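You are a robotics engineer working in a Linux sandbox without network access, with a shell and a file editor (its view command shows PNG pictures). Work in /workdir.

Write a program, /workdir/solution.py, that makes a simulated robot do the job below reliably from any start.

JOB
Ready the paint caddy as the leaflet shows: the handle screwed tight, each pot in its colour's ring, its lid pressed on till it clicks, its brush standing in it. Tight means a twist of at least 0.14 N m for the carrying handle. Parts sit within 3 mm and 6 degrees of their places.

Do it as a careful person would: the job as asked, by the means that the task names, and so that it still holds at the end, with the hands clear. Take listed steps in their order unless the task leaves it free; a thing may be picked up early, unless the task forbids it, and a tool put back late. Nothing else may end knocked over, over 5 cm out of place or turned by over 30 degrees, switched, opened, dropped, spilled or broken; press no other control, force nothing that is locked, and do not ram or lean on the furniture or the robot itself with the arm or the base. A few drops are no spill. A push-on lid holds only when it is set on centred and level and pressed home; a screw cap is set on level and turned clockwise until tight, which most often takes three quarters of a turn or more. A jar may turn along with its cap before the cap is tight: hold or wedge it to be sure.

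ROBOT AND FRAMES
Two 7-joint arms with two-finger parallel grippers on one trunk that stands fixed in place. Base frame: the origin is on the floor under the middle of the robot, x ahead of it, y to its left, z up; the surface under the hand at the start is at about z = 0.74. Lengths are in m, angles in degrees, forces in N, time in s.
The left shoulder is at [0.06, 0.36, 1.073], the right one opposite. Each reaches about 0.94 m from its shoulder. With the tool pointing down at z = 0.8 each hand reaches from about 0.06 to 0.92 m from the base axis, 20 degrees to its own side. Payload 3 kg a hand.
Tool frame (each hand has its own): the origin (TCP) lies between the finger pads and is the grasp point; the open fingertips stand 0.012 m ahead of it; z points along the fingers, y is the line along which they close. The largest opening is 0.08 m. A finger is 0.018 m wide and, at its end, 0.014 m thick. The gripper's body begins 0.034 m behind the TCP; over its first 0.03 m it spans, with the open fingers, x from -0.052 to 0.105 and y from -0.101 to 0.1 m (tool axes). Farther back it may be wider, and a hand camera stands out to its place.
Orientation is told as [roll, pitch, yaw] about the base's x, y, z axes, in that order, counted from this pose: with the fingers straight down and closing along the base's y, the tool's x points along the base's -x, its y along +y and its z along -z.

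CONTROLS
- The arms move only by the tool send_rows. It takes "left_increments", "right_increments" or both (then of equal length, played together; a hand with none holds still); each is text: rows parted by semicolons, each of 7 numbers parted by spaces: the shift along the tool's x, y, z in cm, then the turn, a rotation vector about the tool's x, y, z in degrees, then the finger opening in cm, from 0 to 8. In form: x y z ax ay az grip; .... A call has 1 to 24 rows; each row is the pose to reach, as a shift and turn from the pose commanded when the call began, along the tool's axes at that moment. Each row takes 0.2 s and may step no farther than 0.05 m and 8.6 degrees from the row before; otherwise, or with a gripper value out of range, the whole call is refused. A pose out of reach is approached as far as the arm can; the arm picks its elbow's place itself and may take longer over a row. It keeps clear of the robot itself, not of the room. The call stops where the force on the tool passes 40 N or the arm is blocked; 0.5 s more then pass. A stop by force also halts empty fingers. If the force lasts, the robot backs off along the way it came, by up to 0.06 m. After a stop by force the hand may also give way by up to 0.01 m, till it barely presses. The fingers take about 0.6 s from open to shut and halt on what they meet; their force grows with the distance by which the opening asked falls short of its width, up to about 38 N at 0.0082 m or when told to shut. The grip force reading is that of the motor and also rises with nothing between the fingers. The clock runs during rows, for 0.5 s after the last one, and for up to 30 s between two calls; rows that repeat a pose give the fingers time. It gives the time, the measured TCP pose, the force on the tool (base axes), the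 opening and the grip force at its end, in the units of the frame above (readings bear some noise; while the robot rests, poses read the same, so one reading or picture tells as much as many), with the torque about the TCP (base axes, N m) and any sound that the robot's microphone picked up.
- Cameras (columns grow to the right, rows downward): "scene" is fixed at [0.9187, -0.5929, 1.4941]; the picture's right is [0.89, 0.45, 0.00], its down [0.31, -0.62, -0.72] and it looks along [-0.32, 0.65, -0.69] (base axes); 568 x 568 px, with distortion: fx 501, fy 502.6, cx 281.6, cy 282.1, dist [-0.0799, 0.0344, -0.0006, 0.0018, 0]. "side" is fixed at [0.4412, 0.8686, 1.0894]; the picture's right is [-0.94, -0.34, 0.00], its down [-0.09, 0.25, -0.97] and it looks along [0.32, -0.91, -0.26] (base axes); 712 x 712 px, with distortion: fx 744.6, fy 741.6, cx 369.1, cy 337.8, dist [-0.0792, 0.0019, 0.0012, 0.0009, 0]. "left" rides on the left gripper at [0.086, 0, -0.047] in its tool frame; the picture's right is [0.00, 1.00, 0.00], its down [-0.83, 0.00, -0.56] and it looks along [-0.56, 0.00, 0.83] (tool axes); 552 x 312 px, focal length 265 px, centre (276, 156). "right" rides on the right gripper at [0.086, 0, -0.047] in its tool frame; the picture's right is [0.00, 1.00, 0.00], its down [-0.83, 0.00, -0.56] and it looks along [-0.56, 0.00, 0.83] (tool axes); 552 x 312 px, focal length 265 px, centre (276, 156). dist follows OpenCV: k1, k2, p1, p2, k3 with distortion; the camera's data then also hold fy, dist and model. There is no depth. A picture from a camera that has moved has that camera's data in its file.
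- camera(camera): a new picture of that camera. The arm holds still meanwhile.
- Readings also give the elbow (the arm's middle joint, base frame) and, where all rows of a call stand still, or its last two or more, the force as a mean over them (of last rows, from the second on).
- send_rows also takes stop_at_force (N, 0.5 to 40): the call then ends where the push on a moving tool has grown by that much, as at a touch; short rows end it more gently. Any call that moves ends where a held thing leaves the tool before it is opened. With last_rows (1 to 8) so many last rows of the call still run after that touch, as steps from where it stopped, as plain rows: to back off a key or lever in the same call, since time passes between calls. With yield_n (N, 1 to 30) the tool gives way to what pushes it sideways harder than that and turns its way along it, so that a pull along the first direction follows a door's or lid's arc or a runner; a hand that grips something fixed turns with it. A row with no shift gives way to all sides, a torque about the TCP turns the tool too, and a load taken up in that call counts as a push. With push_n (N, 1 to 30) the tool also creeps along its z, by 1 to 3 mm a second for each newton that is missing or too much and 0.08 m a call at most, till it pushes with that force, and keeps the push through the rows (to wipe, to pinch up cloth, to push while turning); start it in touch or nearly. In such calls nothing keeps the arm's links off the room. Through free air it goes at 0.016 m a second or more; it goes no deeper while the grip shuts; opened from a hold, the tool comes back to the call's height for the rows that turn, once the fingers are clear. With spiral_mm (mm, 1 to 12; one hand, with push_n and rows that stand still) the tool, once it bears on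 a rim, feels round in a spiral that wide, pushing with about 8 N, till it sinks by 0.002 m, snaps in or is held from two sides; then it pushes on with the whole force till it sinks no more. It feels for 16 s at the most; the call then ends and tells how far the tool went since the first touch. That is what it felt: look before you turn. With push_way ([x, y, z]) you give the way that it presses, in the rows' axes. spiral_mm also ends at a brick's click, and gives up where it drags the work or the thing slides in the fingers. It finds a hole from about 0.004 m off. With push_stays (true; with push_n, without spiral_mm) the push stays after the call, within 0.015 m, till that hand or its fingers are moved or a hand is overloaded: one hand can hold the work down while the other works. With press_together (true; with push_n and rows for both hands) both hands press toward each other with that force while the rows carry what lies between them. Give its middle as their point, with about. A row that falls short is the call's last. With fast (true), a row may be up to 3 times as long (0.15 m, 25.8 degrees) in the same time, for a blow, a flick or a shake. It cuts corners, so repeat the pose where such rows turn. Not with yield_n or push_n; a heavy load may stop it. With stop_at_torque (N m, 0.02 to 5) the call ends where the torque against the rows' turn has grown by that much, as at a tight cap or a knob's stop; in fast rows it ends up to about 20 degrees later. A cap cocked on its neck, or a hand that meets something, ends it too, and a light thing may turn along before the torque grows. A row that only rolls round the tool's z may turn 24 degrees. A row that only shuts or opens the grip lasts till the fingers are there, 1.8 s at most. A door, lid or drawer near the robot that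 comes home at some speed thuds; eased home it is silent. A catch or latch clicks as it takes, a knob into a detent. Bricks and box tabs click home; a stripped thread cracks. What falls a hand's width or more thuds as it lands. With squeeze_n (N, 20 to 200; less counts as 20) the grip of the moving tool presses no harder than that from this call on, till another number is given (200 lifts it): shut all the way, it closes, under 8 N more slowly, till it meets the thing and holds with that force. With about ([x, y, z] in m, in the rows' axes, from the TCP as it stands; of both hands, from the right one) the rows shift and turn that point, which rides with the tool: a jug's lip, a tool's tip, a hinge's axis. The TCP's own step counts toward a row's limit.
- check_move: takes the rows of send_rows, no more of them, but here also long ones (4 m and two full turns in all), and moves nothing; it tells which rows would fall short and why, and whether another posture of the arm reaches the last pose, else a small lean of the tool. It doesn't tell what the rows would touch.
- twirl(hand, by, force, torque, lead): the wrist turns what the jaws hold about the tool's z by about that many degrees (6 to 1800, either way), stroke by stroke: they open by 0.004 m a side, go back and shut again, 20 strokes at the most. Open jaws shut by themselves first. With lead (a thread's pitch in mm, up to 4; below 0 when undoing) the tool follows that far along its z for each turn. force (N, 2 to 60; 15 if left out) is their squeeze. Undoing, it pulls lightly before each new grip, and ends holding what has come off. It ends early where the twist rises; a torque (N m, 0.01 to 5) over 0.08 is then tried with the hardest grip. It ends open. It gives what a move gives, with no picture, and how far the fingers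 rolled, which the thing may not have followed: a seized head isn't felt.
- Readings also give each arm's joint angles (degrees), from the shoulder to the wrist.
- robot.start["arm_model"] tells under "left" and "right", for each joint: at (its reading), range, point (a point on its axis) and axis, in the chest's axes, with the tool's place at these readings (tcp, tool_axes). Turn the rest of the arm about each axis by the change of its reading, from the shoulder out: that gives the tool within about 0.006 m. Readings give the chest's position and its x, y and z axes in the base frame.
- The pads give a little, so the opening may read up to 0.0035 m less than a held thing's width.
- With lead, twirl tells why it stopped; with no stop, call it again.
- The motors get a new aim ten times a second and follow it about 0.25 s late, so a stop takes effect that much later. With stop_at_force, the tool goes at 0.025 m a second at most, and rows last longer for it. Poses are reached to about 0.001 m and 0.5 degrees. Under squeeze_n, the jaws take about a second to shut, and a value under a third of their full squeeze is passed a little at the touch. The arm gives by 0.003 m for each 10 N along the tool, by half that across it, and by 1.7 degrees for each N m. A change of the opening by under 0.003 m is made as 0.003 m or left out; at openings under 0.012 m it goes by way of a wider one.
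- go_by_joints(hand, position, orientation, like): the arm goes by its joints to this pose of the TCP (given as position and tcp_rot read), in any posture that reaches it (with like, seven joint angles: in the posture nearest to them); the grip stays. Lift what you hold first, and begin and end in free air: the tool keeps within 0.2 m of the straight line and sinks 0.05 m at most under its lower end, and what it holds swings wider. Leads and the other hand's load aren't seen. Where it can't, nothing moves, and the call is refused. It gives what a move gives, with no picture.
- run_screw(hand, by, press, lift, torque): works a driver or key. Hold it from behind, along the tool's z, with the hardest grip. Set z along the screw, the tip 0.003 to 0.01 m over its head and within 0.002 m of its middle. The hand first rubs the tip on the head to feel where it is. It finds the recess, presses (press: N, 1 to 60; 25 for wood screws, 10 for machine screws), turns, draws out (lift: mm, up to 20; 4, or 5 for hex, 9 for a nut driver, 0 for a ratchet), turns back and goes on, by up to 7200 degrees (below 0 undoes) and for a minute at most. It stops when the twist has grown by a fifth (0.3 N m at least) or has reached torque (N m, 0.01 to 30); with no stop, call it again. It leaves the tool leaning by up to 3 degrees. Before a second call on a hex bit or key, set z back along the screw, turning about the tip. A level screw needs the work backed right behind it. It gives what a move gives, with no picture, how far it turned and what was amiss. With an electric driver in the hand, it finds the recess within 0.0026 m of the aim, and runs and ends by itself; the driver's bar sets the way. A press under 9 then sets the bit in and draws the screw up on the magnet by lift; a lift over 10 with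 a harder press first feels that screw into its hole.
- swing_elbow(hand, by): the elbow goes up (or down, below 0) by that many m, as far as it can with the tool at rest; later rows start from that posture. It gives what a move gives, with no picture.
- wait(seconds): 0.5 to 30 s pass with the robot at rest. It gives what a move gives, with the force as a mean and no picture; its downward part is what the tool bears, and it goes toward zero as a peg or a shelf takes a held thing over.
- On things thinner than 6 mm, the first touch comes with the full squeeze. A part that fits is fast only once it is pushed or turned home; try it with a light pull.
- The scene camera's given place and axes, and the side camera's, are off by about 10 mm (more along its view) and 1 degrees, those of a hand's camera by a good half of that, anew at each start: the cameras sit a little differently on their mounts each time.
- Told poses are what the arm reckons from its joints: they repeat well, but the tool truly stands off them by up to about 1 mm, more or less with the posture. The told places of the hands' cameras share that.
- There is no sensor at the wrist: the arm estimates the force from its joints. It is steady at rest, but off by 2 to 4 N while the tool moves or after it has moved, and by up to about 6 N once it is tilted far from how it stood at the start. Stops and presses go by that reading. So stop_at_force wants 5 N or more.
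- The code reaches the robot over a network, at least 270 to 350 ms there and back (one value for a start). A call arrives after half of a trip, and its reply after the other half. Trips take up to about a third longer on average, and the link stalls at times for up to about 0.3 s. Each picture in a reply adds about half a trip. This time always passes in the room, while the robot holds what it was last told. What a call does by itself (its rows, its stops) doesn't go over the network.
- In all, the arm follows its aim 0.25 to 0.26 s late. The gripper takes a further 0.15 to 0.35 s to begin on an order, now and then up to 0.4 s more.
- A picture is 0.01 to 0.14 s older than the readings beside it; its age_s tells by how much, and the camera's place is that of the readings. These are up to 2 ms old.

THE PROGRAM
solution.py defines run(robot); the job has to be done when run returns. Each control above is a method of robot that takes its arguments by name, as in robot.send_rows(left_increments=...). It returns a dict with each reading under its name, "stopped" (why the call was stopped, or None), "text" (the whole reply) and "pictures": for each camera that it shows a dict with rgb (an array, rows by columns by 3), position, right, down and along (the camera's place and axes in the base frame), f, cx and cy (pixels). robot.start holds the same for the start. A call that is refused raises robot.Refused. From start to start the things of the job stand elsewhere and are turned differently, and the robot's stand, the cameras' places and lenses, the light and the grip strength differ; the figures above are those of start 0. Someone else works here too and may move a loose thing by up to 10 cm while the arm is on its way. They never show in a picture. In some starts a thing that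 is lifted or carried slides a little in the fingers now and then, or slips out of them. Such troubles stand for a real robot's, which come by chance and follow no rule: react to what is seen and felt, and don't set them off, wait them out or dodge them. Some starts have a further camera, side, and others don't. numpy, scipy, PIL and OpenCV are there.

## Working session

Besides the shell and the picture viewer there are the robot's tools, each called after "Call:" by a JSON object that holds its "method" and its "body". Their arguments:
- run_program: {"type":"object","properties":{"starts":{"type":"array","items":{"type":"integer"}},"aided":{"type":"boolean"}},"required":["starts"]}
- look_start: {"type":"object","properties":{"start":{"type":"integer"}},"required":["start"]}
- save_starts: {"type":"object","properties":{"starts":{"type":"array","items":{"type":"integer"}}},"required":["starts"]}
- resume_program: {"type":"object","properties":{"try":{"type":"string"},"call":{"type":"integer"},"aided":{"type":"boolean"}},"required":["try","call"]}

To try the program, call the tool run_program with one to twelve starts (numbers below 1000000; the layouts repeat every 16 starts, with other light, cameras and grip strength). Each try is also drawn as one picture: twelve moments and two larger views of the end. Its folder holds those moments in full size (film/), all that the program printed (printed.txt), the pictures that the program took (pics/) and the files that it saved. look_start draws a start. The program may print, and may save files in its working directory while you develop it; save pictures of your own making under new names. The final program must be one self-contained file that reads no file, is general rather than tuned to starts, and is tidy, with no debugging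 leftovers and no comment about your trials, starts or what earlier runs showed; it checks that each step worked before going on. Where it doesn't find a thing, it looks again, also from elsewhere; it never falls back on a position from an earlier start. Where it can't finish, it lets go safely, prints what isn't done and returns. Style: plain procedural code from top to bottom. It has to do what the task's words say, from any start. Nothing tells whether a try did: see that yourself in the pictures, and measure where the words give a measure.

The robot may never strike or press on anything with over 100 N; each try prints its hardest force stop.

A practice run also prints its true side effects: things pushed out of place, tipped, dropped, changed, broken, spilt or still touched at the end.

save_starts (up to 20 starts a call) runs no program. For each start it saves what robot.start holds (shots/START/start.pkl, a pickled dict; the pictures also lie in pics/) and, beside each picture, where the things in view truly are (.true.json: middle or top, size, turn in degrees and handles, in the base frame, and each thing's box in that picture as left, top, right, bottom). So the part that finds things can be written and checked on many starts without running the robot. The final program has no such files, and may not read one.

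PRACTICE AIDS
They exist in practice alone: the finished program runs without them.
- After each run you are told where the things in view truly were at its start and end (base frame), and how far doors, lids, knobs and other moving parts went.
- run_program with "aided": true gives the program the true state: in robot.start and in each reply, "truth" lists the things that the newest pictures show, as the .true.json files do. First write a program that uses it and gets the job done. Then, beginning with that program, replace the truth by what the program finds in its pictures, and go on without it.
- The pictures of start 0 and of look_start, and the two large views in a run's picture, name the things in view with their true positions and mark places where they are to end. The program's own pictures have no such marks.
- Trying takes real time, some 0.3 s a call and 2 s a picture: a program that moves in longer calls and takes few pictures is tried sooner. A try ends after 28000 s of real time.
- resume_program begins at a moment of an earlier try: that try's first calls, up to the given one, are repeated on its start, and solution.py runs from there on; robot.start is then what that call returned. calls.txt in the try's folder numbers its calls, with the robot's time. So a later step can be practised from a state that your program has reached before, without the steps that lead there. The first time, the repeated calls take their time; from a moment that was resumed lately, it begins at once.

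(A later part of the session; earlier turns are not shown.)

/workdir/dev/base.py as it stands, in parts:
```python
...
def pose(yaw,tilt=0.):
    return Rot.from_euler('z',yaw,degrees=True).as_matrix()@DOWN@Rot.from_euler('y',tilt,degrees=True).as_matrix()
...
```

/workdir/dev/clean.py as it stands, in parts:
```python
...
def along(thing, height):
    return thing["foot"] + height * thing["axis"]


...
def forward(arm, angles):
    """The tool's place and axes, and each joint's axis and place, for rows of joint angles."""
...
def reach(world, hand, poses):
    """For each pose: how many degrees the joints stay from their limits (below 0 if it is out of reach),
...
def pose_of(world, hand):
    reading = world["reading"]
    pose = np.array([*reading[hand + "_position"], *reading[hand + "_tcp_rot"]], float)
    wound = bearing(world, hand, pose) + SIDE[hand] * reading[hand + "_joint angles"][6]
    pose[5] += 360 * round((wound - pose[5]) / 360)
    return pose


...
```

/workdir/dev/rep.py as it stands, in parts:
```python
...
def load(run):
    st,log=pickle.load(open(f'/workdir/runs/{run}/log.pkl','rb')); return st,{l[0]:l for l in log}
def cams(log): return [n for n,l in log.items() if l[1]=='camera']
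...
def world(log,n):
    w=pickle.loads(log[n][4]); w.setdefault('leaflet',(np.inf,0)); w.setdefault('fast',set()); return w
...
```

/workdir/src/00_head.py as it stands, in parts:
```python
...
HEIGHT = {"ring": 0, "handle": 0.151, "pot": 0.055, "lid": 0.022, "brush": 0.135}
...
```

View /workdir/runs/017_start7/film.png

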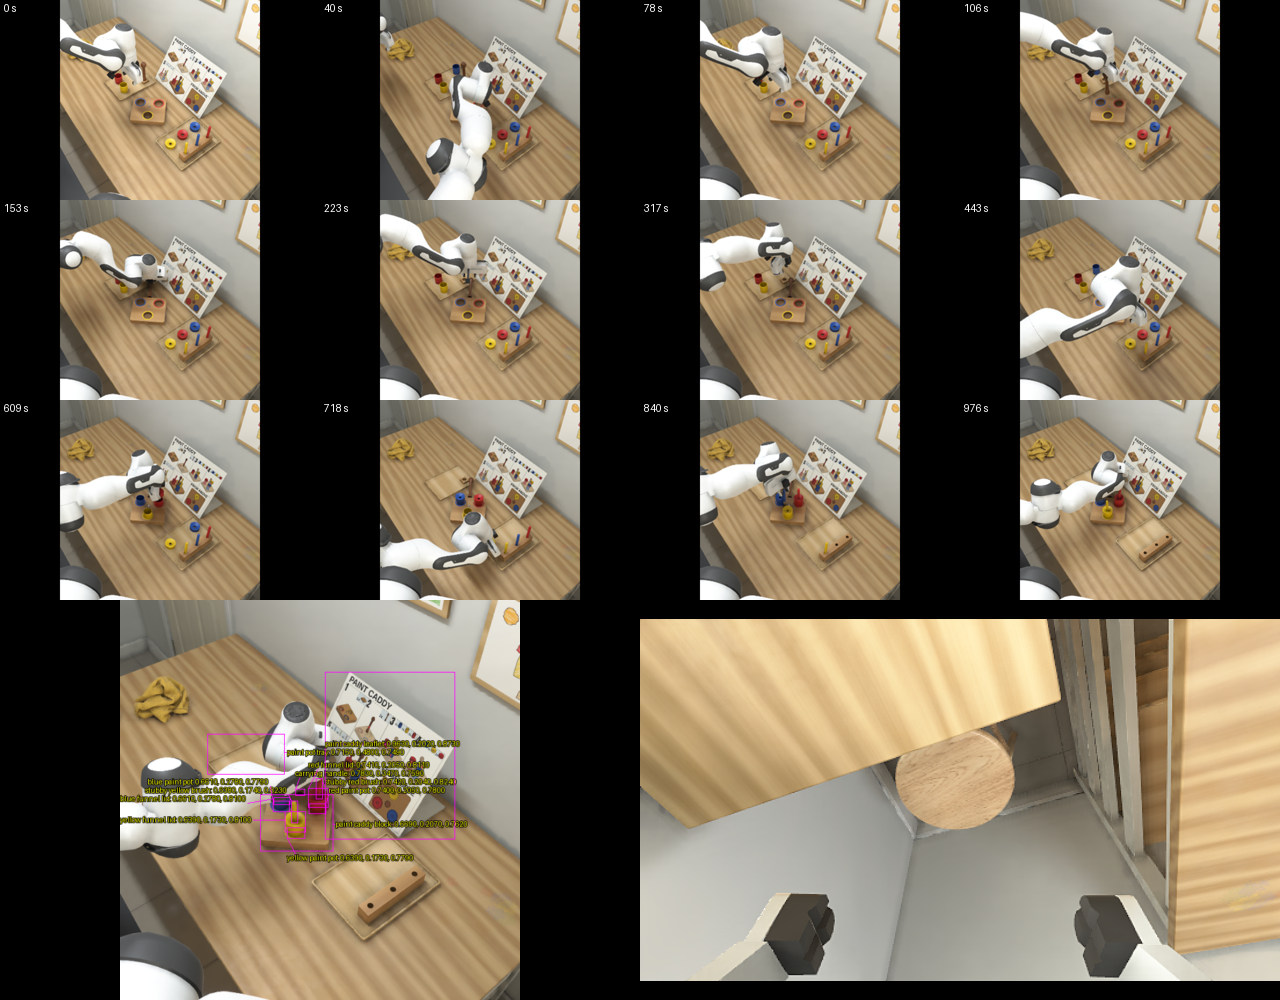

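```bash
cd /workdir; grep -n -m1 -B14 "met something" runs/017_start7/full.txt | cut -c1-190; grep -n -m1 -B9 "no longer where" runs/017_start7/full.txt | cut -c1-190;  grep -n -m1 -B6 -A3 "^brown handle: stopped" runs/017_start7/full.txt | cut -c1-230; echo; grep -v "^  #" runs/017_start6/full.txt | grep -vE "^  (see ok.*stud|load share|stock)" | sed -e 's/ s[0-9]\.[0-9]* | true/ | true/' | cut -c1-170 | head -70
```

```text
114-  #   red lid foot 713.8 -34.8 744.8 ax -0.0 0.1 s0.90 | true 715 -35 755 tilt 0 err -1.2 0.2 0.8 
115-  #   yellow lid foot 627.8 -40.0 744.9 ax -0.0 0.2 s0.89 | true 629 -40 755 tilt 0 err -1.2 0.1 0.9 
116-  #   blue lid foot 799.7 -37.9 744.8 ax -0.0 0.1 s0.87 | true 801 -38 755 tilt 0 err -1.3 0.1 0.8 
117-  #   red brush foot 789.4 -138.3 744.4 ax -0.0 0.1 s0.90 | true 790 -138 811 tilt 0 err -0.6 -0.2 0.9 
118-  #   yellow brush foot 639.0 -137.7 745.7 ax -0.1 -0.0 s0.85 | true 640 -138 811 tilt 0 err -1.1 0.2 2.2 
119-  #   blue brush foot 714.4 -138.0 744.8 ax -0.1 -0.0 s0.74 | true 715 -138 811 tilt 0 err -0.7 0.0 1.3
120-  plan 5.6s left [   0.819    0.392    0.764    0.      25.    -129.448] brown handle foot 476.0 87.9 757.0 ax 0.0 57.3 s0.00 | true 783 347 759 tilt 85 err -307.0 -183.6 -2.0
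121-  route 0.018 True 8.2s
122-  #81 l n=18  t=149 p=820.6 392.1 820.3 r=0.0 25.2 -129.4 F=0.0 -1.3 0.7 Tz=0.02 o=52.0/0 
123-  #82 picture left
124-  see ok 1.18 n 96 brown handle foot 734.4 288.8 762.3 ax 36.3 44.3 s0.81 | true 783 347 759 tilt 85 err -0.8 0.2 5.5
125-  #83 l n=1  t=151 p=821.6 393.5 805.6 r=0.1 25.2 -129.4 F=-0.2 0.9 0.7 Tz=0.11 o=52.0/0 
126-  #84 l n=3 _force=8 t=153 p=820.9 393.1 772.7 r=0.0 25.2 -129.3 F=-0.9 -0.4 2.4 Tz=-0.01 o=52.0/0 STOP 
127-  #85 l n=1  t=154 p=820.9 393.6 774.1 r=0.1 25.2 -129.2 F=-0.3 1.1 0.7 Tz=-0.06 o=52.0/0 
128:brown handle: the fingers met something on the way down
212-  #   blue lid foot 800.0 -38.1 744.6 ax -0.1 0.0 s0.88 | true 801 -38 755 tilt 0 err -1.0 -0.1 0.6 
213-  #   red brush foot 789.3 -138.3 744.7 ax -0.1 0.2 s0.90 | true 790 -138 811 tilt 0 err -0.9 -0.1 1.2 
214-  #   yellow brush foot 639.2 -138.0 746.0 ax -0.2 0.1 s0.85 | true 640 -138 811 tilt 0 err -1.1 0.1 2.5 
215-  #   blue brush foot 714.4 -138.2 745.2 ax -0.2 0.1 s0.73 | true 715 -138 811 tilt 0 err -0.8 -0.1 1.7
216-  plan 5.9s left [   0.819    0.392    0.765    0.      25.    -129.365] brown handle foot 475.9 88.3 757.0 ax 0.0 57.3 s0.00 | true 783 347 759 tilt 85 err -307.1 -183.2 -2.0
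217-  route 0.018 True 7.2s
218-  #125 l n=18  t=243 p=819.6 392.6 819.8 r=0.3 25.0 -129.2 F=-0.5 0.0 -1.9 Tz=-0.01 o=52.0/0 
219-  #126 picture left
220-  see ok 1.07 n 96 brown handle foot 734.4 288.9 764.8 ax 36.3 44.3 s0.80 | true 783 347 759 tilt 85 err -0.7 0.2 6.6
221:brown handle: it is no longer where it was
867-  route 0.018 True 5.8s
868-  #520 l n=16  t=929 p=819.9 392.3 820.7 r=0.0 25.2 -129.0 F=0.3 -1.0 0.1 Tz=0.07 o=52.2/0 
869-  #521 picture left
870-  see ok 1.08 n 96 brown handle foot 735.0 288.7 761.5 ax 36.2 44.4 s0.65 | true 783 347 759 tilt 85 err -0.3 0.2 5.1
871-  #522 l n=1  t=930 p=821.9 393.9 805.5 r=0.0 25.1 -129.0 F=-0.4 -1.1 -1.3 Tz=0.07 o=52.2/0 
872-  #523 l n=2 _force=8 t=933 p=827.2 392.1 792.8 r=1.7 25.3 -128.6 F=-0.6 0.5 0.4 Tz=0.06 o=52.2/0 STOP ['the left forearm leant on something, up to 46 N', 'hardest press of base, trunk or arm so far: 46 N', 'stops so far: 1', 
873:brown handle: stopped in row 2 (left hand): the arm was blocked (forearm on something outside); the commanded pose is now the measured one
874-  #524 l n=3  t=934 p=827.2 392.5 840.1 r=1.5 25.2 -128.7 F=0.8 -0.7 -0.3 Tz=0.07 o=52.2/0 ['the left forearm leant on something, up to 7 N', 'hardest press of base, trunk or arm so far: 46 N', 'stops so far: 1']
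875-  #526 l n=24  t=940 p=580.4 420.4 1051.5 r=0.0 0.1 -0.1 F=0.6 -1.7 -0.9 Tz=0.01 o=52.2/0 ['hardest press of base, trunk or arm so far: 46 N', 'stops so far: 1']
876-  #527 picture left

  calibrated right 1.6 -2.2 9.2 1.0 1.2 -1.7 stud 620.6 173.5 770.0 share 1.00
  calibrated left -2.2 1.3 2.5 -9.3 -1.1 5.3 stud 620.7 173.3 770.0 share 1.00
===== ('handle', 'brown') real 92
  plan 0.5s left [   0.732    0.412    0.879    0.       0.    -150.   ] None
  see ok 0.88 n 123 brown handle foot 732.5 411.8 743.7 ax 0.0 0.1 | true 733 413 819 tilt 0 err -0.5 -1.1 0.2
  held 0.76 n 161 in hand 1.9 -0.9 134.7 slant -0.5 brown handle foot 732.8 412.1 743.8 ax 0.0 0.0 | true 733 413 819 tilt 0 err -0.2 -0.9 0.3
DROP ('handle', 'brown') 4 31 726 396 806
brown handle: it slipped out of the fingers
  plan 0.5s left [0.723 0.394 0.892 0.    0.    0.   ] None
  see ok 1.26 n 125 brown handle foot 722.9 394.0 757.5 ax 0.0 -0.1 | true 724 394 833 tilt 0 err -1.1 -0.2 -0.0
  held 1.06 n 159 in hand 1.2 -0.2 135.2 slant -0.3 brown handle foot 722.5 393.7 757.5 ax -0.0 0.0 | true 724 395 834 tilt 0 err -1.5 -1.3 -1.0
  touched at -0.3
  see ok 1.10 n 122 brown handle foot 623.9 176.9 770.4 ax -0.0 -0.1 | true 625 178 846 tilt 0 err -1.1 -1.3 -0.1
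===== ('pot', 'red') real 396
  plan 0.5s left [   0.66     0.427    0.788    0.     -20.    -170.   ] None
  see ok 0.99 n 145 red pot foot 659.7 426.7 743.2 ax -0.1 0.0 | true 661 428 771 tilt 0 err -1.4 -1.3 -0.3
  held 0.86 n 102 in hand 15.2 0.1 40.5 slant -20.5 red pot foot 659.7 427.0 743.4 ax -0.2 0.1 | true 661 428 771 tilt 0 err -1.4 -1.0 -0.1
DROP ('pot', 'red') 10 11 665 224 802
red pot: it slipped out of the fingers
  plan 0.3s left [   0.675    0.232    0.803    0.     -40.    -142.56 ] None
  see ok 0.93 n 84 red pot foot 661.8 221.0 763.3 ax 17.4 14.0 | true 671 229 789 tilt 22 err -0.8 -1.3 -0.3
  held 0.44 n 87 in hand 13.4 -0.3 43.1 slant -17.3 red pot foot 661.6 221.3 763.3 ax 17.4 14.0 | true 671 229 789 tilt 22 err -1.1 -1.0 -0.3
  touched at -0.1
  see ok 0.95 n 64 red pot foot 665.8 223.1 752.2 ax -0.2 0.3 | true 667 224 779 tilt 0 err -1.3 -0.8 0.7
===== ('pot', 'yellow') real 514
  plan 0.4s left [   0.583    0.426    0.788    0.     -20.    -160.   ] None
  see ok 0.93 n 147 yellow pot foot 582.6 425.3 743.4 ax -0.1 -0.1 | true 584 426 771 tilt 0 err -1.5 -0.7 -0.1
  held 0.95 n 104 in hand 16.0 -0.2 40.9 slant -20.6 yellow pot foot 582.9 425.9 743.6 ax -0.1 -0.2 | true 584 427 772 tilt 0 err -1.2 -1.2 -0.9
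  touched at -0.1
  see ok 0.93 n 67 yellow pot foot 645.6 118.5 751.7 ax -0.5 -0.6 | true 646 119 779 tilt 0 err -0.6 -0.8 0.2
===== ('pot', 'blue') real 560
  plan 0.5s left [  0.744   0.511   0.789   0.    -20.    -60.   ] None
  see ok 0.91 n 146 blue pot foot 742.9 511.4 743.8 ax 0.2 -0.2 | true 744 512 771 tilt 0 err -1.1 -0.8 0.3
  held 0.72 n 104 in hand 16.0 -0.3 40.9 slant -20.6 blue pot foot 742.9 511.5 743.7 ax 0.2 -0.2 | true 744 512 772 tilt 0 err -1.0 -0.6 -0.8
DROP ('pot', 'blue') 7 19 687 414 836
blue pot: it slipped out of the fingers
  plan 0.4s left [  0.62    0.417   0.768   0.    -25.     -3.848] None
  see ok 0.99 n 143 blue pot foot 656.6 414.0 767.6 ax -57.2 4.0 | true 631 417 768 tilt 90 err -1.8 -1.1 -0.5
  held 0.80 n 83 in hand -32.7 -0.2 18.1 slant 65.0 blue pot foot 656.8 413.2 768.0 ax -57.2 3.9 | true 631 416 768 tilt 90 err -1.6 -1.0 -0.2
  touched at 1.1
  see few 0.00 n 0 blue pot foot 564.2 190.1 751.9 ax 0.0 0.0 | true 565 190 779 tilt 0 err -0.8 0.1 0.4
blue pot: it doesn't sit as it should
===== ('lid', 'red') real 728
  plan 0.9s left [ 6.52e-01 -8.00e-02  7.64e-01  0.00e+00 -2.00e+01 -1.40e+02] None
  see ok 0.95 n 129 red lid foot 653.2 -80.5 744.0 ax -0.0 -0.0 | true 654 -80 755 tilt 0 err -0.8 -0.5 0.0
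  held 0.70 n 150 in hand 7.9 -0.1 19.5 slant -20.4 red lid foot 653.2 -80.2 743.8 ax -0.0 0.0 | true 654 -80 755 tilt 0 err -0.8 -0.2 -0.2
DROP ('lid', 'red') 15 21 666 223 965
red lid: it slipped out of the fingers
  plan 0.6s left [  0.665   0.224   0.821   0.    -20.    -80.   ] None
  see ok 0.99 n 87 red lid foot 665.0 224.2 800.9 ax 0.2 -1.2 | true 666 224 812 tilt 0 err -0.9 -0.1 -0.1
  held 0.47 n 108 in hand 6.9 0.0 18.5 slant -21.5 red lid foot 665.1 224.2 800.9 ax 0.2 -1.2 | true 666 224 812 tilt 0 err -0.9 -0.0 -0.1
  see ok 0.87 n 46 red pot foot 665.1 223.2 751.9 ax -0.0 -0.0 | true 666 224 779 tilt 0 err -0.9 -0.8 0.4
  touched at 1.0
  see ok 1.00 n 89 red lid foot 665.2 223.6 799.5 ax 0.1 -0.4 | true 667 224 810 tilt 0 err -1.8 -0.5 0.5
===== ('lid', 'yellow') real 871
  plan 1.2s left [  0.567  -0.091   0.764   0.    -20.    -30.   ] None
  see ok 0.99 n 128 yellow lid foot 566.3 -91.3 744.2 ax 0.0 0.1 | true 568 -91 755 tilt 0 err -1.7 -0.2 0.2
  held 0.81 n 150 in hand 6.9 -0.2 19.5 slant -20.5 yellow lid foot 566.2 -91.5 743.9 ax -0.0 0.0 | true 568 -91 755 tilt 0 err -1.8 -0.5 -0.1
  see ok 0.97 n 40 yellow pot foot 644.7 118.1 752.0 ax -0.0 0.0 | true 646 119 779 tilt 0 err -1.3 -0.9 0.5
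  touched at 1.7
  see ok 0.99 n 87 yellow lid foot 645.1 117.6 799.7 ax -0.1 0.1 | true 645 119 810 tilt 0 err 0.1 -1.4 0.7
===== ('lid', 'blue') real 952
  plan 1.1s left [  0.738  -0.078   0.765   0.    -20.    -30.   ] None
  see ok 0.95 n 128 blue lid foot 737.8 -77.5 744.2 ax -0.1 0.0 | true 740 -77 755 tilt 0 err -2.2 -0.5 0.2
  held 0.57 n 133 in hand 5.8 0.0 18.6 slant -19.9 blue lid foot 737.7 -77.7 744.2 ax -0.1 0.0 | true 740 -78 756 tilt 0 err -2.3 0.3 -0.8
  see ok 1.00 n 41 blue pot foot 563.7 189.2 752.0 ax -0.0 0.0 | true 565 190 779 tilt 0 err -1.3 -0.8 0.5
  touched at 0.2
  see ok 1.00 n 87 blue lid foot 563.6 188.6 799.6 ax 0.2 -0.1 | true 565 189 810 tilt 0 err -1.4 -0.4 0.6
===== ('brush', 'red') real 1023
  plan 0.4s left [  0.734  -0.178   0.865   0.    -30.    -30.   ] None
```

```bash
cd /workdir; cat > dev/t16.py <<'E'
from rep import *
st,log=load('017_start7'); w=world(log,521); arm=w['arms']['left']
print(np.round(arm['point'],3),np.round(arm['axis'],2),arm['tcp'],arm['range'])
for n in (84,522,523):
    r=log[n][3]; a=np.array([r['left_joint angles']]); p,ax,axes,J=forward(arm,a); w['reading']=r; pose=pose_of(w,'left')
    print(n,a,r['left_elbow'],'\n',(J[0]+w['chest']).round(3)[2:], pose.round(3))
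    print('model',reach(w,'left',pose[None]))
print([(k,along(t,HEIGHT[k[0]]).round(3)) for k,t in w['things'].items() if k[0]=='brush'])
# how far the true forearm lies from the modelled one over all logged poses
D=[]
for run in ('016_start3','016_start4','016_start5','017_start6','017_start7'):
    st,log=load(run); w=world(log,cams(log)[5])
    for n,l in log.items():
        if l[1]=='send_rows':
            h='left' if 'left_increments' in l[2] else 'right'; r=l[3]; w['reading']=r; pose=pose_of(w,h)
            J=forward(w['arms'][h],np.array([r[h+'_joint angles']]))[3][0]+w['chest']; s,f=reach(w,h,pose[None])
            if s[0]>0: D.append((np.linalg.norm(f[0,0]-J[5]),np.linalg.norm(f[0,1]-(0.7*J[5]+0.3*J[3])),J[3][2],J[5][2],(0.5*J[5]+0.5*J[3])[2],r[h+'_joint angles'][2]))
print(np.percentile(D,[0,1,10,50,90,99,100],axis=0).round(3))
E
python3 dev/t16.py; ls runs/017_start7/film
```

```text
[[0.06  0.36  0.   ]
 [0.06  0.36  0.   ]
 [0.078 0.358 0.316]
 [0.159 0.342 0.311]
 [0.51  0.274 0.149]
 [0.51  0.274 0.149]
 [0.597 0.257 0.042]] [[ 0.    0.   -1.  ]
 [ 0.11  0.99  0.  ]
 [-0.06  0.01 -1.  ]
 [ 0.19  0.98 -0.  ]
 [-0.79  0.15  0.59]
 [ 0.19  0.98  0.  ]
 [ 0.    0.    1.  ]] [0.5969, 0.2574, -0.0582] [[-164.0, 164.0], [-99.0, 99.0], [-164.0, 164.0], [6.0, 174.0], [-164.0, 164.0], [-33.0, 179.0], [-209.0, 119.0]]
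84 [[-15.1  58.7  19.3  78.9 -59.1  39.7 -90.9]] [0.367, 0.4148, 1.17] 
 [[0.321 0.43  1.237]
 [0.367 0.414 1.171]
 [0.697 0.38  0.96 ]
 [0.697 0.38  0.96 ]
 [0.795 0.36  0.864]] [   0.821    0.393    0.773    0.      25.2   -129.3  ]
model (array([33.8545639]), array([[[0.68391373, 0.356567  , 0.94734155],
        [0.58896089, 0.34629216, 1.01635673]]]))
522 [[-135.3  -79.2  117.    80.5   60.4   43.1 -150.8]] [0.337, 0.1892, 1.0958] 
 [[0.281 0.141 1.132]
 [0.338 0.189 1.095]
 [0.689 0.298 0.96 ]
 [0.689 0.298 0.96 ]
 [0.795 0.361 0.895]] [   0.822    0.394    0.806    0.      25.1   -129.   ]
model (array([37.77705072]), array([[[0.68503501, 0.35602678, 0.97995104],
        [0.58748992, 0.34667102, 1.04538905]]]))
523 [[-136.6  -80.1  118.5   79.    61.7   41.1 -151. ]] [0.3409, 0.1941, 1.0881] 
 [[0.286 0.146 1.127]
 [0.341 0.194 1.088]
 [0.691 0.3   0.945]
 [0.691 0.3   0.945]
 [0.798 0.361 0.882]] [   0.827    0.392    0.793    1.7     25.3   -128.6  ]
model (array([35.72425346]), array([[[0.68614585, 0.35750913, 0.96457535],
        [0.58956424, 0.34776727, 1.03137202]]]))
[(('brush', 'red'), array([0.74 , 0.205, 0.891])), (('brush', 'yellow'), array([0.637, 0.172, 0.891])), (('brush', 'blue'), array([0.661, 0.277, 0.891]))]
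[[ 0.0000e+00  0.0000e+00  1.0350e+00  9.1900e-01  9.8400e-01 -7.1800e+01]
 [ 0.0000e+00  1.0000e-03  1.0680e+00  9.3000e-01  1.0130e+00 -2.7280e+01]
 [ 3.0000e-03  5.0000e-03  1.1340e+00  9.8300e-01  1.0720e+00  1.3000e+00]
 [ 2.1000e-02  3.2000e-02  1.2650e+00  1.0830e+00  1.1650e+00  2.9400e+01]
 [ 5.4000e-02  9.7000e-02  1.3410e+00  1.2450e+00  1.2580e+00  1.0860e+02]
 [ 9.8000e-02  1.5700e-01  1.3980e+00  1.2580e+00  1.3250e+00  1.2344e+02]
 [ 1.0300e-01  1.6600e-01  1.3980e+00  1.2590e+00  1.3260e+00  1.3780e+02]]
00_0s.png
01_40s.png
02_78s.png
03_106s.png
04_153s.png
05_223s.png
06_317s.png
07_443s.png
08_609s.png
09_718s.png
10_840s.png
11_976s.png
```

```bash
cd /workdir; wc -l src/*.py; cat src/00_head.py src/10_vision.py
```

```text
   62 src/00_head.py
  196 src/10_vision.py
  138 src/20_find.py
  244 src/30_arm.py
  160 src/40_look.py
  455 src/50_steps.py
 1255 total
"""Readies the paint caddy: handle screwed on, pots in their rings, lids pressed on, brushes standing in them.

The hand cameras find every part by fitting its known outline to the picture. Each move is chosen among many
hand poses for reach and clearance, and each step is checked by grip width, touch, sound and a further look.
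A pose is [x, y, z, roll, lean, yaw] in m and degrees; its yaw counts on past a half turn, as the wrist does.
"""
from itertools import product

import cv2
import numpy as np
from scipy.spatial.transform import Rotation

UP = np.array([0.0, 0.0, 1.0])
RISE = np.array([0.0, 0.0, 1.0, 0.0, 0.0, 0.0])
DOWN = np.diag([-1.0, 1.0, -1.0])
COLOURS = ("red", "yellow", "blue")
PARTS = [("handle", "brown"), *product(("pot", "lid", "brush"), COLOURS)]
SIDE = {"left": 1, "right": -1}
TABLE = 0.74

# The coloured outline of each kind of thing: convex pieces, each a list of circles (height over its foot, radius).
SHAPES = {"ring": [[(0, 0.0314)]],
          "pot": [[(0, 0.0226), (0.0014, 0.024), (0.0535, 0.024), (0.0545, 0.0231)]],
          "lid": [[(0, 0.02735), (0.0203, 0.02735), (0.0224, 0.0256)]],
          "brush": [[(0.0415, 0.00645), (0.1275, 0.0065), (0.1315, 0.0053), (0.1335, 0.0035), (0.1345, 0.002)]],
          "handle": [[(0, 0.0127), (0.017, 0.0127), (0.019, 0.0087)], [(0.019, 0.0087), (0.121, 0.0087)],
                     [(0.121, 0.0087), (0.1255, 0.0149), (0.13, 0.0169), (0.14, 0.0169), (0.1495, 0.0127)]]}
HEIGHT = {"ring": 0, "handle": 0.151, "pot": 0.055, "lid": 0.022, "brush": 0.135}
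RADIUS = {"handle": 0.017, "pot": 0.024, "lid": 0.0275, "brush": 0.0065}
GRIP = {"handle": 0.135, "pot": 0.044, "lid": 0.02, "brush": 0.12}      # where it is held, over its foot
HOVER = {"handle": 0.025, "pot": 0.03, "lid": 0.025, "brush": 0.075}    # how far over its place it is lined up
SEAT = {"handle": 0, "pot": -0.018, "lid": 0.0295, "brush": -0.014}     # its foot at last, over the block's top
DRIVE = {"handle": 0.005, "lid": 0.001}                                 # how far it is screwed or pressed down
STANDS_ON = {"lid": "pot", "brush": "lid"}
TRAY_FLOOR = 0.004
BLOCK_TOP = 0.03
RING_CIRCLE = 0.062
RING_HOLE = 0.025
SURE = 0.55                                                             # the score of a find that needs no further look
PLAIN = {"handle": 0.75}                                                # how much of its outline stands out from the wood

# Where the left hand looks over the table from (x, y, yaw): first, and then if something is missing.
STATIONS = [[(0.58, 0.42, 0), (0.58, 0.17, 0), (0.58, -0.06, 0)],
            [(0.6, -0.1, -50), (0.33, -0.05, 0), (0.33, 0.35, 0), (0.66, 0.55, 40), (0.72, 0.35, -110)]]

# The hand in the tool's frame: its camera, and boxes (x, x, y, y, z, z) round its body.
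CAMERA = np.array([0.086, 0.0, -0.047])
CAMERA_AXES = Rotation.from_euler("ZX", [90, -33.8], degrees=True).as_matrix()
BODY = [(-0.022, 0.022, -0.102, 0.102, -0.07, -0.034), (-0.028, 0.028, -0.104, 0.104, -0.125, -0.07),
        (-0.052, -0.03, -0.016, 0.016, -0.083, -0.044), (0.078, 0.112, -0.015, 0.015, -0.082, -0.056),
        (0.078, 0.1, -0.015, 0.015, -0.06, -0.049), (0.03, 0.085, -0.007, 0.007, -0.1, -0.068),
        (-0.044, 0.044, -0.092, 0.092, -0.16, -0.108), (-0.05, 0.05, -0.05, 0.05, -0.27, -0.16)]

# How far a thing may be from where it is thought to be: shifts in m, turns in degrees.
STANDING = np.array([0.02, 0.02, 0.003, 0.3, 0.3, 20])
LOOSE = np.array([0.02, 0.02, 0.01, 15, 15, 15])
NUDGED = np.array([0.0012, 0.0012, 0.001, 0.05, 0.05, 0.7])
GRIPPED = np.array([0.002, 0.002, 0.0003, 0.2, 0.2, 3])
IN_PLACE = np.array([0.002, 0.002, 0.002, 1, 1, 1])
SLID = np.array([0.001, 0.0005, 0.005, 0.5, 3, 0.5])    # across the fingers' pads, between them, along its own axis


# ---------------------------------------------------------------- pictures

def ramp(value, low, high):
    return np.clip((value - low) / (high - low), 0, 1).astype(np.float32)


def colour_maps(rgb):
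    """How much each pixel looks like each colour, with the wooden table as the reference."""
    r, g, b = np.moveaxis(np.log(cv2.GaussianBlur(rgb, (0, 0), 0.6) + 8), 2, 0)
    warm, gold = r - g, g - b
    wood = (warm > 0.05) & (warm < 0.4) & (gold > 0.15) & (gold < 0.6)
    if wood.sum() < 100:
        wood[:] = True
    warm, gold = warm - np.median(warm[wood]), gold - np.median(gold[wood])
    dark, red = np.percentile(g[wood], 60) - g, warm - 0.65 * gold
    grey = ramp(gold, -0.1, -0.2) * ramp(abs(red), 0.2, 0.1)
    return {"red": ramp(red, 0.14, 0.3) * ramp(gold, 0.2, 0.05) * ramp(warm, 0, 0.1),
            "yellow": ramp(gold - 1.55 * warm, 0.15, 0.4) * ramp(gold, -0.1, 0),
            "blue": ramp(-gold - 0.5 * warm, 0.42, 0.62) * ramp(warm, -0.1, -0.2),
            "brown": ramp(red, 0.03, 0.09) * ramp(red, 0.35, 0.25) * ramp(dark, 0.25, 0.6) * ramp(warm, -0.05, 0.03),
            "grey": grey * ramp(gold, -0.7, -0.55), "white": grey * ramp(dark, 0.1, -0.05)}


def make_view(picture, mount=np.zeros(6)):
    """A picture with its colour maps and its camera, corrected by the camera's error on its mount."""
    rgb = picture["rgb"].astype(np.float32)
    view = dict(colour_maps(rgb), light=255 * (rgb / 255) ** 2.2, free=np.ones(rgb.shape[:2], np.uint8),
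                eye=np.array(picture["position"], float),
                axes=np.array([picture["right"], picture["down"], picture["along"]], float).T,
                focal=np.array([picture["f"], picture.get("fy", picture["f"])]),
                centre=np.array([picture["cx"], picture["cy"]]) - 0.5,
                bend=np.array(picture.get("dist", [0, 0])[:2], float))
    shift_camera(view, mount)
    return view


def shift_camera(view, step):
    view["eye"] = view["eye"] + view["axes"] @ step[:3]
    view["axes"] = view["axes"] @ Rotation.from_rotvec(step[3:]).as_matrix()


def project(view, points):
    local = (points - view["eye"]) @ view["axes"]
    flat = np.clip(local[..., :2] / np.maximum(local[..., 2:], 0.005), -8, 8)
    square = np.minimum((flat ** 2).sum(-1, keepdims=True), 1)
    return flat * (1 + view["bend"][0] * square + view["bend"][1] * square ** 2) * view["focal"] + view["centre"]


def at_height(view, pixel, height):
    """The point at that height which a pixel shows."""
    flat = (pixel - view["centre"]) / view["focal"]
    ray = view["axes"] @ np.append(flat / (1 + view["bend"][0] * flat @ flat), 1)
    return view["eye"] + ray * (height - view["eye"][2]) / min(ray[2], -0.01)


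def sample(image, pixels):
    pixels = pixels.astype(np.float32)
    return cv2.remap(image, pixels[..., 0], pixels[..., 1], cv2.INTER_LINEAR)


def paint(view, image, points, value):
    """Fills the convex outline of these points."""
    cv2.fillConvexPoly(image, cv2.convexHull(np.int32(project(view, points) * 8)), value, shift=3)


# ---------------------------------------------------------------- finding things

def new_thing(kind, colour, foot, axis=UP):
    return {"kind": kind, "colour": colour, "foot": np.array(foot, float), "axis": np.array(axis, float)}


def name_of(thing):
    return thing["kind"], thing["colour"]


def along(thing, height):
    return thing["foot"] + height * thing["axis"]


def tilt_of(thing):
    return np.degrees(np.arccos(np.clip(thing["axis"][2], -1, 1)))


def circles(thing, profile, count=36):
    """Points on the circles (height, radius) round a thing's axis."""
    side = np.cross(thing["axis"], np.eye(3)[np.argmin(abs(thing["axis"]))])
    side /= np.linalg.norm(side)
    angle = np.arange(count)[:, None] * 2 * np.pi / count
    rim = np.cos(angle) * side + np.sin(angle) * np.cross(thing["axis"], side)
    return np.vstack([along(thing, height) + radius * rim for height, radius in profile])


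def silhouette(view, things):
    image = np.zeros_like(view["free"])
    for thing in sorted(things, key=lambda t: t["kind"] != "ring"):
        for profile in SHAPES[thing["kind"]]:
            paint(view, image, circles(thing, profile), 1)
        if thing["kind"] == "ring":
            paint(view, image, circles(thing, [(0, RING_HOLE)]), 0)
    return image


def usable(view, thing, others):
    """The pixels where neither the fingers nor other things can be mistaken for this thing's edge."""
    distance = np.linalg.norm(along(thing, HEIGHT[thing["kind"]] / 2) - view["eye"])
    covers = [other for other in others if name_of(other) != name_of(thing) and (
        other["colour"] == thing["colour"] and (other["kind"] != "ring" or thing["kind"] != "ring")
        or other["kind"] != "ring"
        and np.linalg.norm(along(other, HEIGHT[other["kind"]] / 2) - view["eye"]) < distance + 0.01)]
    free = view["free"] * (1 - silhouette(view, covers))
    return cv2.erode(free, np.ones((7, 7), np.uint8), borderValue=0)


def outline(view, thing, free):
    """Points of a thing's outline that should show in a view, their pixels, and the outward normals there."""
    pieces = [circles(thing, profile, 60) for profile in SHAPES[thing["kind"]]]
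    hulls = [cv2.convexHull(np.float32(project(view, piece)), returnPoints=False)[:, 0] for piece in pieces]
    found = []
    for index, (piece, hull) in enumerate(zip(pieces, hulls)):
        corners = piece[np.append(hull, hull[0])]
        length = np.append(0, np.cumsum(np.linalg.norm(np.diff(project(view, corners), axis=0), axis=1)))
        stops = np.linspace(0, length[-1], int(np.clip(length[-1] / 3, 16, 150)), endpoint=False)
        points = np.stack([np.interp(stops, length, corners[:, k]) for k in range(3)], 1)
        pixels = project(view, points)
        normals = (np.roll(pixels, -1, 0) - np.roll(pixels, 1, 0))[:, ::-1] * [1, -1]
        normals /= np.linalg.norm(normals, axis=1, keepdims=True) + 1e-9
        keep = (sample(free, pixels[None])[0] > 0) & (points[:, 2] > thing.get("sunk", 0))
        for other in range(len(pieces)):
            if other != index:
                border = np.float32(project(view, pieces[other][hulls[other]]))
                keep &= [cv2.pointPolygonTest(border, (u, v), True) < -0.5 for u, v in (pixels + 2 * normals).tolist()]
        found.append(np.hstack([points, pixels, normals])[keep])
    return np.split(np.vstack(found), [3, 5], axis=1)


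def edge_offsets(view, colour, pixels, normals, reach):
    """How far along each normal a thing really ends, in pixels; NaN where it doesn't within reach.
    Its edge is a sharp change of light with its colour on the inner side only, where a gleam may pale it."""
    steps = np.arange(-reach - 10, reach + 3.1, 0.5)
    spots = pixels[:, None] + normals[:, None] * steps[:, None]
    share, tone = cv2.blur(sample(view[colour], spots), (4, 1)), np.sqrt(sample(view["light"], spots))
    inside = np.max([share[:, 20 - back:-6 - back] * (1 - (back - 3) / 26) for back in range(3, 17)], axis=0)
    change = np.linalg.norm(tone[:, 22:-4] - tone[:, 18:-8], axis=2)
    score = (inside - share[:, 24:-2]) * change / (change + 2)
    best = np.argmax(score * (1 - 0.4 * abs(steps[20:-6]) / reach), axis=1)
    offsets = steps[20:-6][best]
    near = np.arange(-2, 2.1, 0.25)
    for width in (1.5, 1.0):
        light = sample(view["light"], pixels[:, None] + normals[:, None] * (offsets[:, None] + near)[..., None])
        sharpness = ((light[:, 4:] - light[:, :-4]) ** 2).sum(2) ** 2 * np.exp(-(near[2:-2] / width) ** 2 / 2) + 1e-6
        offsets = offsets + sharpness @ near[2:-2] / sharpness.sum(1)
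    return np.where(score[np.arange(len(best)), best] > 0.2, offsets, np.nan)


def fit(views, group, others, spread, reaches=(12, 6, 3, 2), pivot=None, frame=np.eye(3), mount=None):
    """Moves a rigid group of things till their outlines lie on the edges in the views.

    spread tells how far it may plausibly shift (m) and turn (degrees) about the pivot, in the frame's axes.
    Handles and brushes only ride along in a group, as their edges or places are less sure.
    With mount, the error of the camera on its mount is found as well and added to it.
    Returns the share of the outline that lies on an edge and the number of outline points in view."""
    if pivot is None:
        pivot = np.mean([along(thing, HEIGHT[thing["kind"]] / 2) for thing in group], axis=0)
    camera = np.array([0.008, 0.008, 0.008, 0.02, 0.02, 0.02]) * (1e-5 if mount is None else 1)
    scale = np.concatenate([spread[:3], np.radians(spread[3:]), camera])
    shown = [thing for thing in group if len(group) == 1 or thing["kind"] not in ("handle", "brush")]
    pairs = [(view, thing, usable(view, thing, others)) for view in views for thing in shown]
    total = np.zeros(12)
    for reach in reaches:
        slopes, offsets = [np.zeros((0, 12))], [np.zeros(0)]
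        for view, thing, free in pairs:
            points, pixels, normals = outline(view, thing, free)
            if len(points):
                local = (points - view["eye"]) @ view["axes"]
                pull = normals * view["focal"] / local[:, 2:]
                pull = np.c_[pull, -(pull * local[:, :2]).sum(1) / local[:, 2]]
                push = pull @ view["axes"].T
                slopes.append(np.c_[push @ frame, np.cross(points - pivot, push) @ frame, -pull, np.cross(pull, local)] * scale)
                offsets.append(edge_offsets(view, thing["colour"], pixels, normals, reach))
        offsets = np.concatenate(offsets)
        count, hit = len(offsets), np.isfinite(offsets)
        slopes, offsets, step = np.vstack(slopes)[hit], offsets[hit], np.zeros(12)
        for width in np.geomspace(reach, max(reach / 6, 0.5), 8):
            weighted = slopes.T / (1 + ((offsets - slopes @ step) / width) ** 2) ** 2
            step = np.linalg.solve(weighted @ slopes + np.eye(12), weighted @ offsets - total)
        share = (abs(offsets - slopes @ step) < 1.2).sum() / max(count, 1)
        total, step = total + step, step * scale
        shift, turn = frame @ step[:3], Rotation.from_rotvec(frame @ step[3:6])
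        for thing in group:
            thing["foot"], thing["axis"] = pivot + shift + turn.apply(thing["foot"] - pivot), turn.apply(thing["axis"])
        pivot = pivot + shift
        if mount is not None:
            mount += step[6:]
            for view in views:
                shift_camera(view, step[6:])
    return share / PLAIN.get(shown[0]["kind"], 1), count
```

```bash
cd /workdir; cat src/20_find.py
```

```text
def blobs(view, colour):
    """The middles of the larger patches of a colour."""
    mask = np.uint8(view[colour] > 0.5) * view["free"]
    _, _, stats, middles = cv2.connectedComponentsWithStats(mask)
    order = 1 + np.argsort(-stats[1:, cv2.CC_STAT_AREA])[:8]
    return [middles[index] for index in order if stats[index, cv2.CC_STAT_AREA] > 40]


def overlap(views, frees, thing):
    """How well a thing's silhouette and the patches of its colour cover each other, from 0 to 1."""
    common, either = 0.0, 1e-6
    for view, free in zip(views, frees):
        shape = silhouette(view, [thing])
        left, top, width, height = cv2.boundingRect(shape)
        window = np.s_[max(top - 8, 0):top + height + 8, max(left - 8, 0):left + width + 8]
        shape, colour = shape[window] * free[window], view[thing["colour"]][window] * free[window]
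        common, either = common + (shape * colour).sum(), either + np.maximum(shape, colour).sum()
    return common / either * min(1, either / 150)


def behind_leaflet(world, thing):
    x, y, z = along(thing, HEIGHT[thing["kind"]] / 2) - [*world["leaflet"], world["table"]]
    return x > 0.57 * z - 0.005 and abs(y) < 0.4


def turned_over(thing):
    """A thing the other way round, with its coloured part in the same place."""
    kind = thing["kind"]
    return dict(thing, foot=along(thing, SHAPES[kind][0][0][0] + HEIGHT[kind]), axis=-thing["axis"])


def evidence(view, thing):
    """How much a view speaks for a thing being this way round: by the handle's knob, by a brush's metal ferrule,
    or by the rim that is brighter than the hollow of a pot or lid."""
    kind, radius = thing["kind"], RADIUS[thing["kind"]]
    if kind in ("handle", "brush"):
        colour, mark = ("brown", (0.135, 0.0155)) if kind == "handle" else ("grey", (0.033, 0.003))
        seen = sample(view[colour] * view["free"], project(view, circles(thing, [mark]))[None])
        return seen.mean() * (45 < tilt_of(thing) < 135)
    height, outward = (HEIGHT[kind], thing["axis"]) if kind == "pot" else (0, -thing["axis"])
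    sight = view["eye"] - along(thing, height)
    facing = sight @ outward / np.linalg.norm(sight)
    pixels = project(view, circles(thing, [(height, radius - 0.0015), (height, radius - 0.0055)]))[None]
    if facing < 0.25 or sample(view["free"], pixels).min() == 0:
        return 0
    rim, hollow = np.log(sample(view["light"], pixels).max(2) + 2).reshape(2, -1)
    return facing * (np.median(rim - hollow) - (0.45 if kind == "pot" else 0.25))


def find_part(world, views, kind, colour, others, expected, fallen):
    """Looks for a part where it is expected or standing up, or with fallen also lying or raised.
    Gives the best match, with a score from 0 to 1."""
    frees = [view["free"] * (1 - silhouette(view, others)) for view in views]
    middle = (SHAPES[kind][0][0][0] + HEIGHT[kind]) / 2
    rests = [(middle + TRAY_FLOOR, UP)]
    if fallen:
        angles = np.linspace(0, 2 * np.pi if kind == "handle" else np.pi, 16, endpoint=False)
        rests += [(middle + raised, UP) for raised in (0.015, 0.03, 0.06)]
        rests += [(RADIUS[kind] + raised, [np.cos(a), np.sin(a), 0]) for raised in (0.002, 0.03) for a in angles]
    ranked = []
    for view, free in zip(views, frees):
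        for pixel in blobs(dict(view, free=free), colour):
            guesses = [new_thing(kind, colour, at_height(view, pixel, world["table"] + height) - middle * np.array(axis), axis)
                       for height, axis in rests]
            scores = [(overlap(views, frees, guess), guess) for guess in guesses if not behind_leaflet(world, guess)]
            ranked += sorted(scores, key=lambda pair: -pair[0])[:3]
    best = {"score": 0}
    for guess in [guess for _, guess in sorted(ranked, key=lambda pair: -pair[0])[:8]] + list(map(dict, expected)):
        share, _ = fit(views, [guess], others, LOOSE if fallen else STANDING, (12, 8, 4, 2))
        guess["score"] = share * overlap(views, frees, guess)
        if guess["score"] > best["score"] and not behind_leaflet(world, guess):
            best = guess
    if best["score"] and sum(evidence(view, turned_over(best)) - evidence(view, best) for view in views) > 0:
        return turned_over(best)
    return best


def block_frame(rings):
    """The stud's place and the block's turn, from its rings."""
    stud = np.mean([ring["foot"] for ring in rings], axis=0)
    way = rings[COLOURS.index("yellow")]["foot"] - stud
    return stud, Rotation.from_euler("z", np.arctan2(-way[0], way[1]))


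def block_guesses(view, riders, table):
    """Rings and riders moved to wherever three patches are spaced like the rings."""
    guesses = []
    for height in (0, 0.02, 0.045) if len(riders) > 4 else (0,):
        places = [[at_height(view, pixel, table + BLOCK_TOP + height) for pixel in blobs(view, c)] for c in COLOURS]
        for trio in map(np.array, product(*places)):
            sides = np.linalg.norm(trio - np.roll(trio, 1, 0), axis=1)
            if max(abs(sides - RING_CIRCLE * 3 ** 0.5)) > 0.016:
                continue
            stud = np.append(trio.mean(0)[:2], table + BLOCK_TOP)
            spokes = (trio - stud) @ [1, 1j, 0]
            thirds = np.exp(2j * np.pi / 3 * np.arange(3) * np.sign(np.angle(spokes[1] / spokes[0])))
            spokes = RING_CIRCLE * thirds * np.exp(1j * np.angle((spokes / thirds).sum()))
            group = [new_thing("ring", c, stud + [s.real, s.imag, 0]) for c, s in zip(COLOURS, spokes)]
            for rider in riders[3:]:
                old_stud, old_turn = block_frame(riders[:3])
                turn = block_frame(group[:3])[1] * old_turn.inv()
                group.append(dict(rider, foot=stud + turn.apply(rider["foot"] - old_stud)))
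            guesses.append(group)
    return guesses


def find_block(world, views, riders):
    """The rings and the riders (what sits on the block) where they are now, or None."""
    spread = STANDING * [1, 1, 0.05 if "left" in world["calibrated"] else 3, 0.05, 0.05, 1]
    best, found = 0.5, None
    for view in views:
        for group in block_guesses(view, riders, world["table"]) + [[dict(rider) for rider in riders]] * bool(riders):
            share, count = fit([view], group, group, spread, (12, 8, 4, 2))
            if share * min(1, count / 100) > best:
                best, found = share * min(1, count / 100), group
    return found


def leaflet_points(x, y, depths, table):
    """Points on the leaflet's sloping face, whose lower edge has its middle at x, y."""
    return np.array([(x + 0.57 * depth, y + across, table + depth)
                     for depth in depths for across in np.linspace(-0.21, 0.21, 29)])


def find_leaflet(views, table):
    """The middle of the leaflet's lower edge, where white paper begins behind bare table, or None."""
    places = np.array(list(product(np.arange(0.6, 1.0, 0.005), np.arange(-0.4, 0.7, 0.02), [0])))
    paper = leaflet_points(0, 0, (0.005, 0.015, 0.03), table)
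    before = leaflet_points(-0.012, 0, (0,), table)
    contrast = 0
    for points, sign in ((paper, 1), (before, -1)):
        pixels = [project(view, places[:, None] + points) for view in views]
        seen = sum(sample(view["free"], p).sum(1) for view, p in zip(views, pixels))
        white = sum(sample(view["white"] * view["free"], p).sum(1) for view, p in zip(views, pixels))
        contrast = contrast + sign * white / (seen + 5)
    return places[np.argmax(contrast), :2] if contrast.max() > 0.3 else None
```

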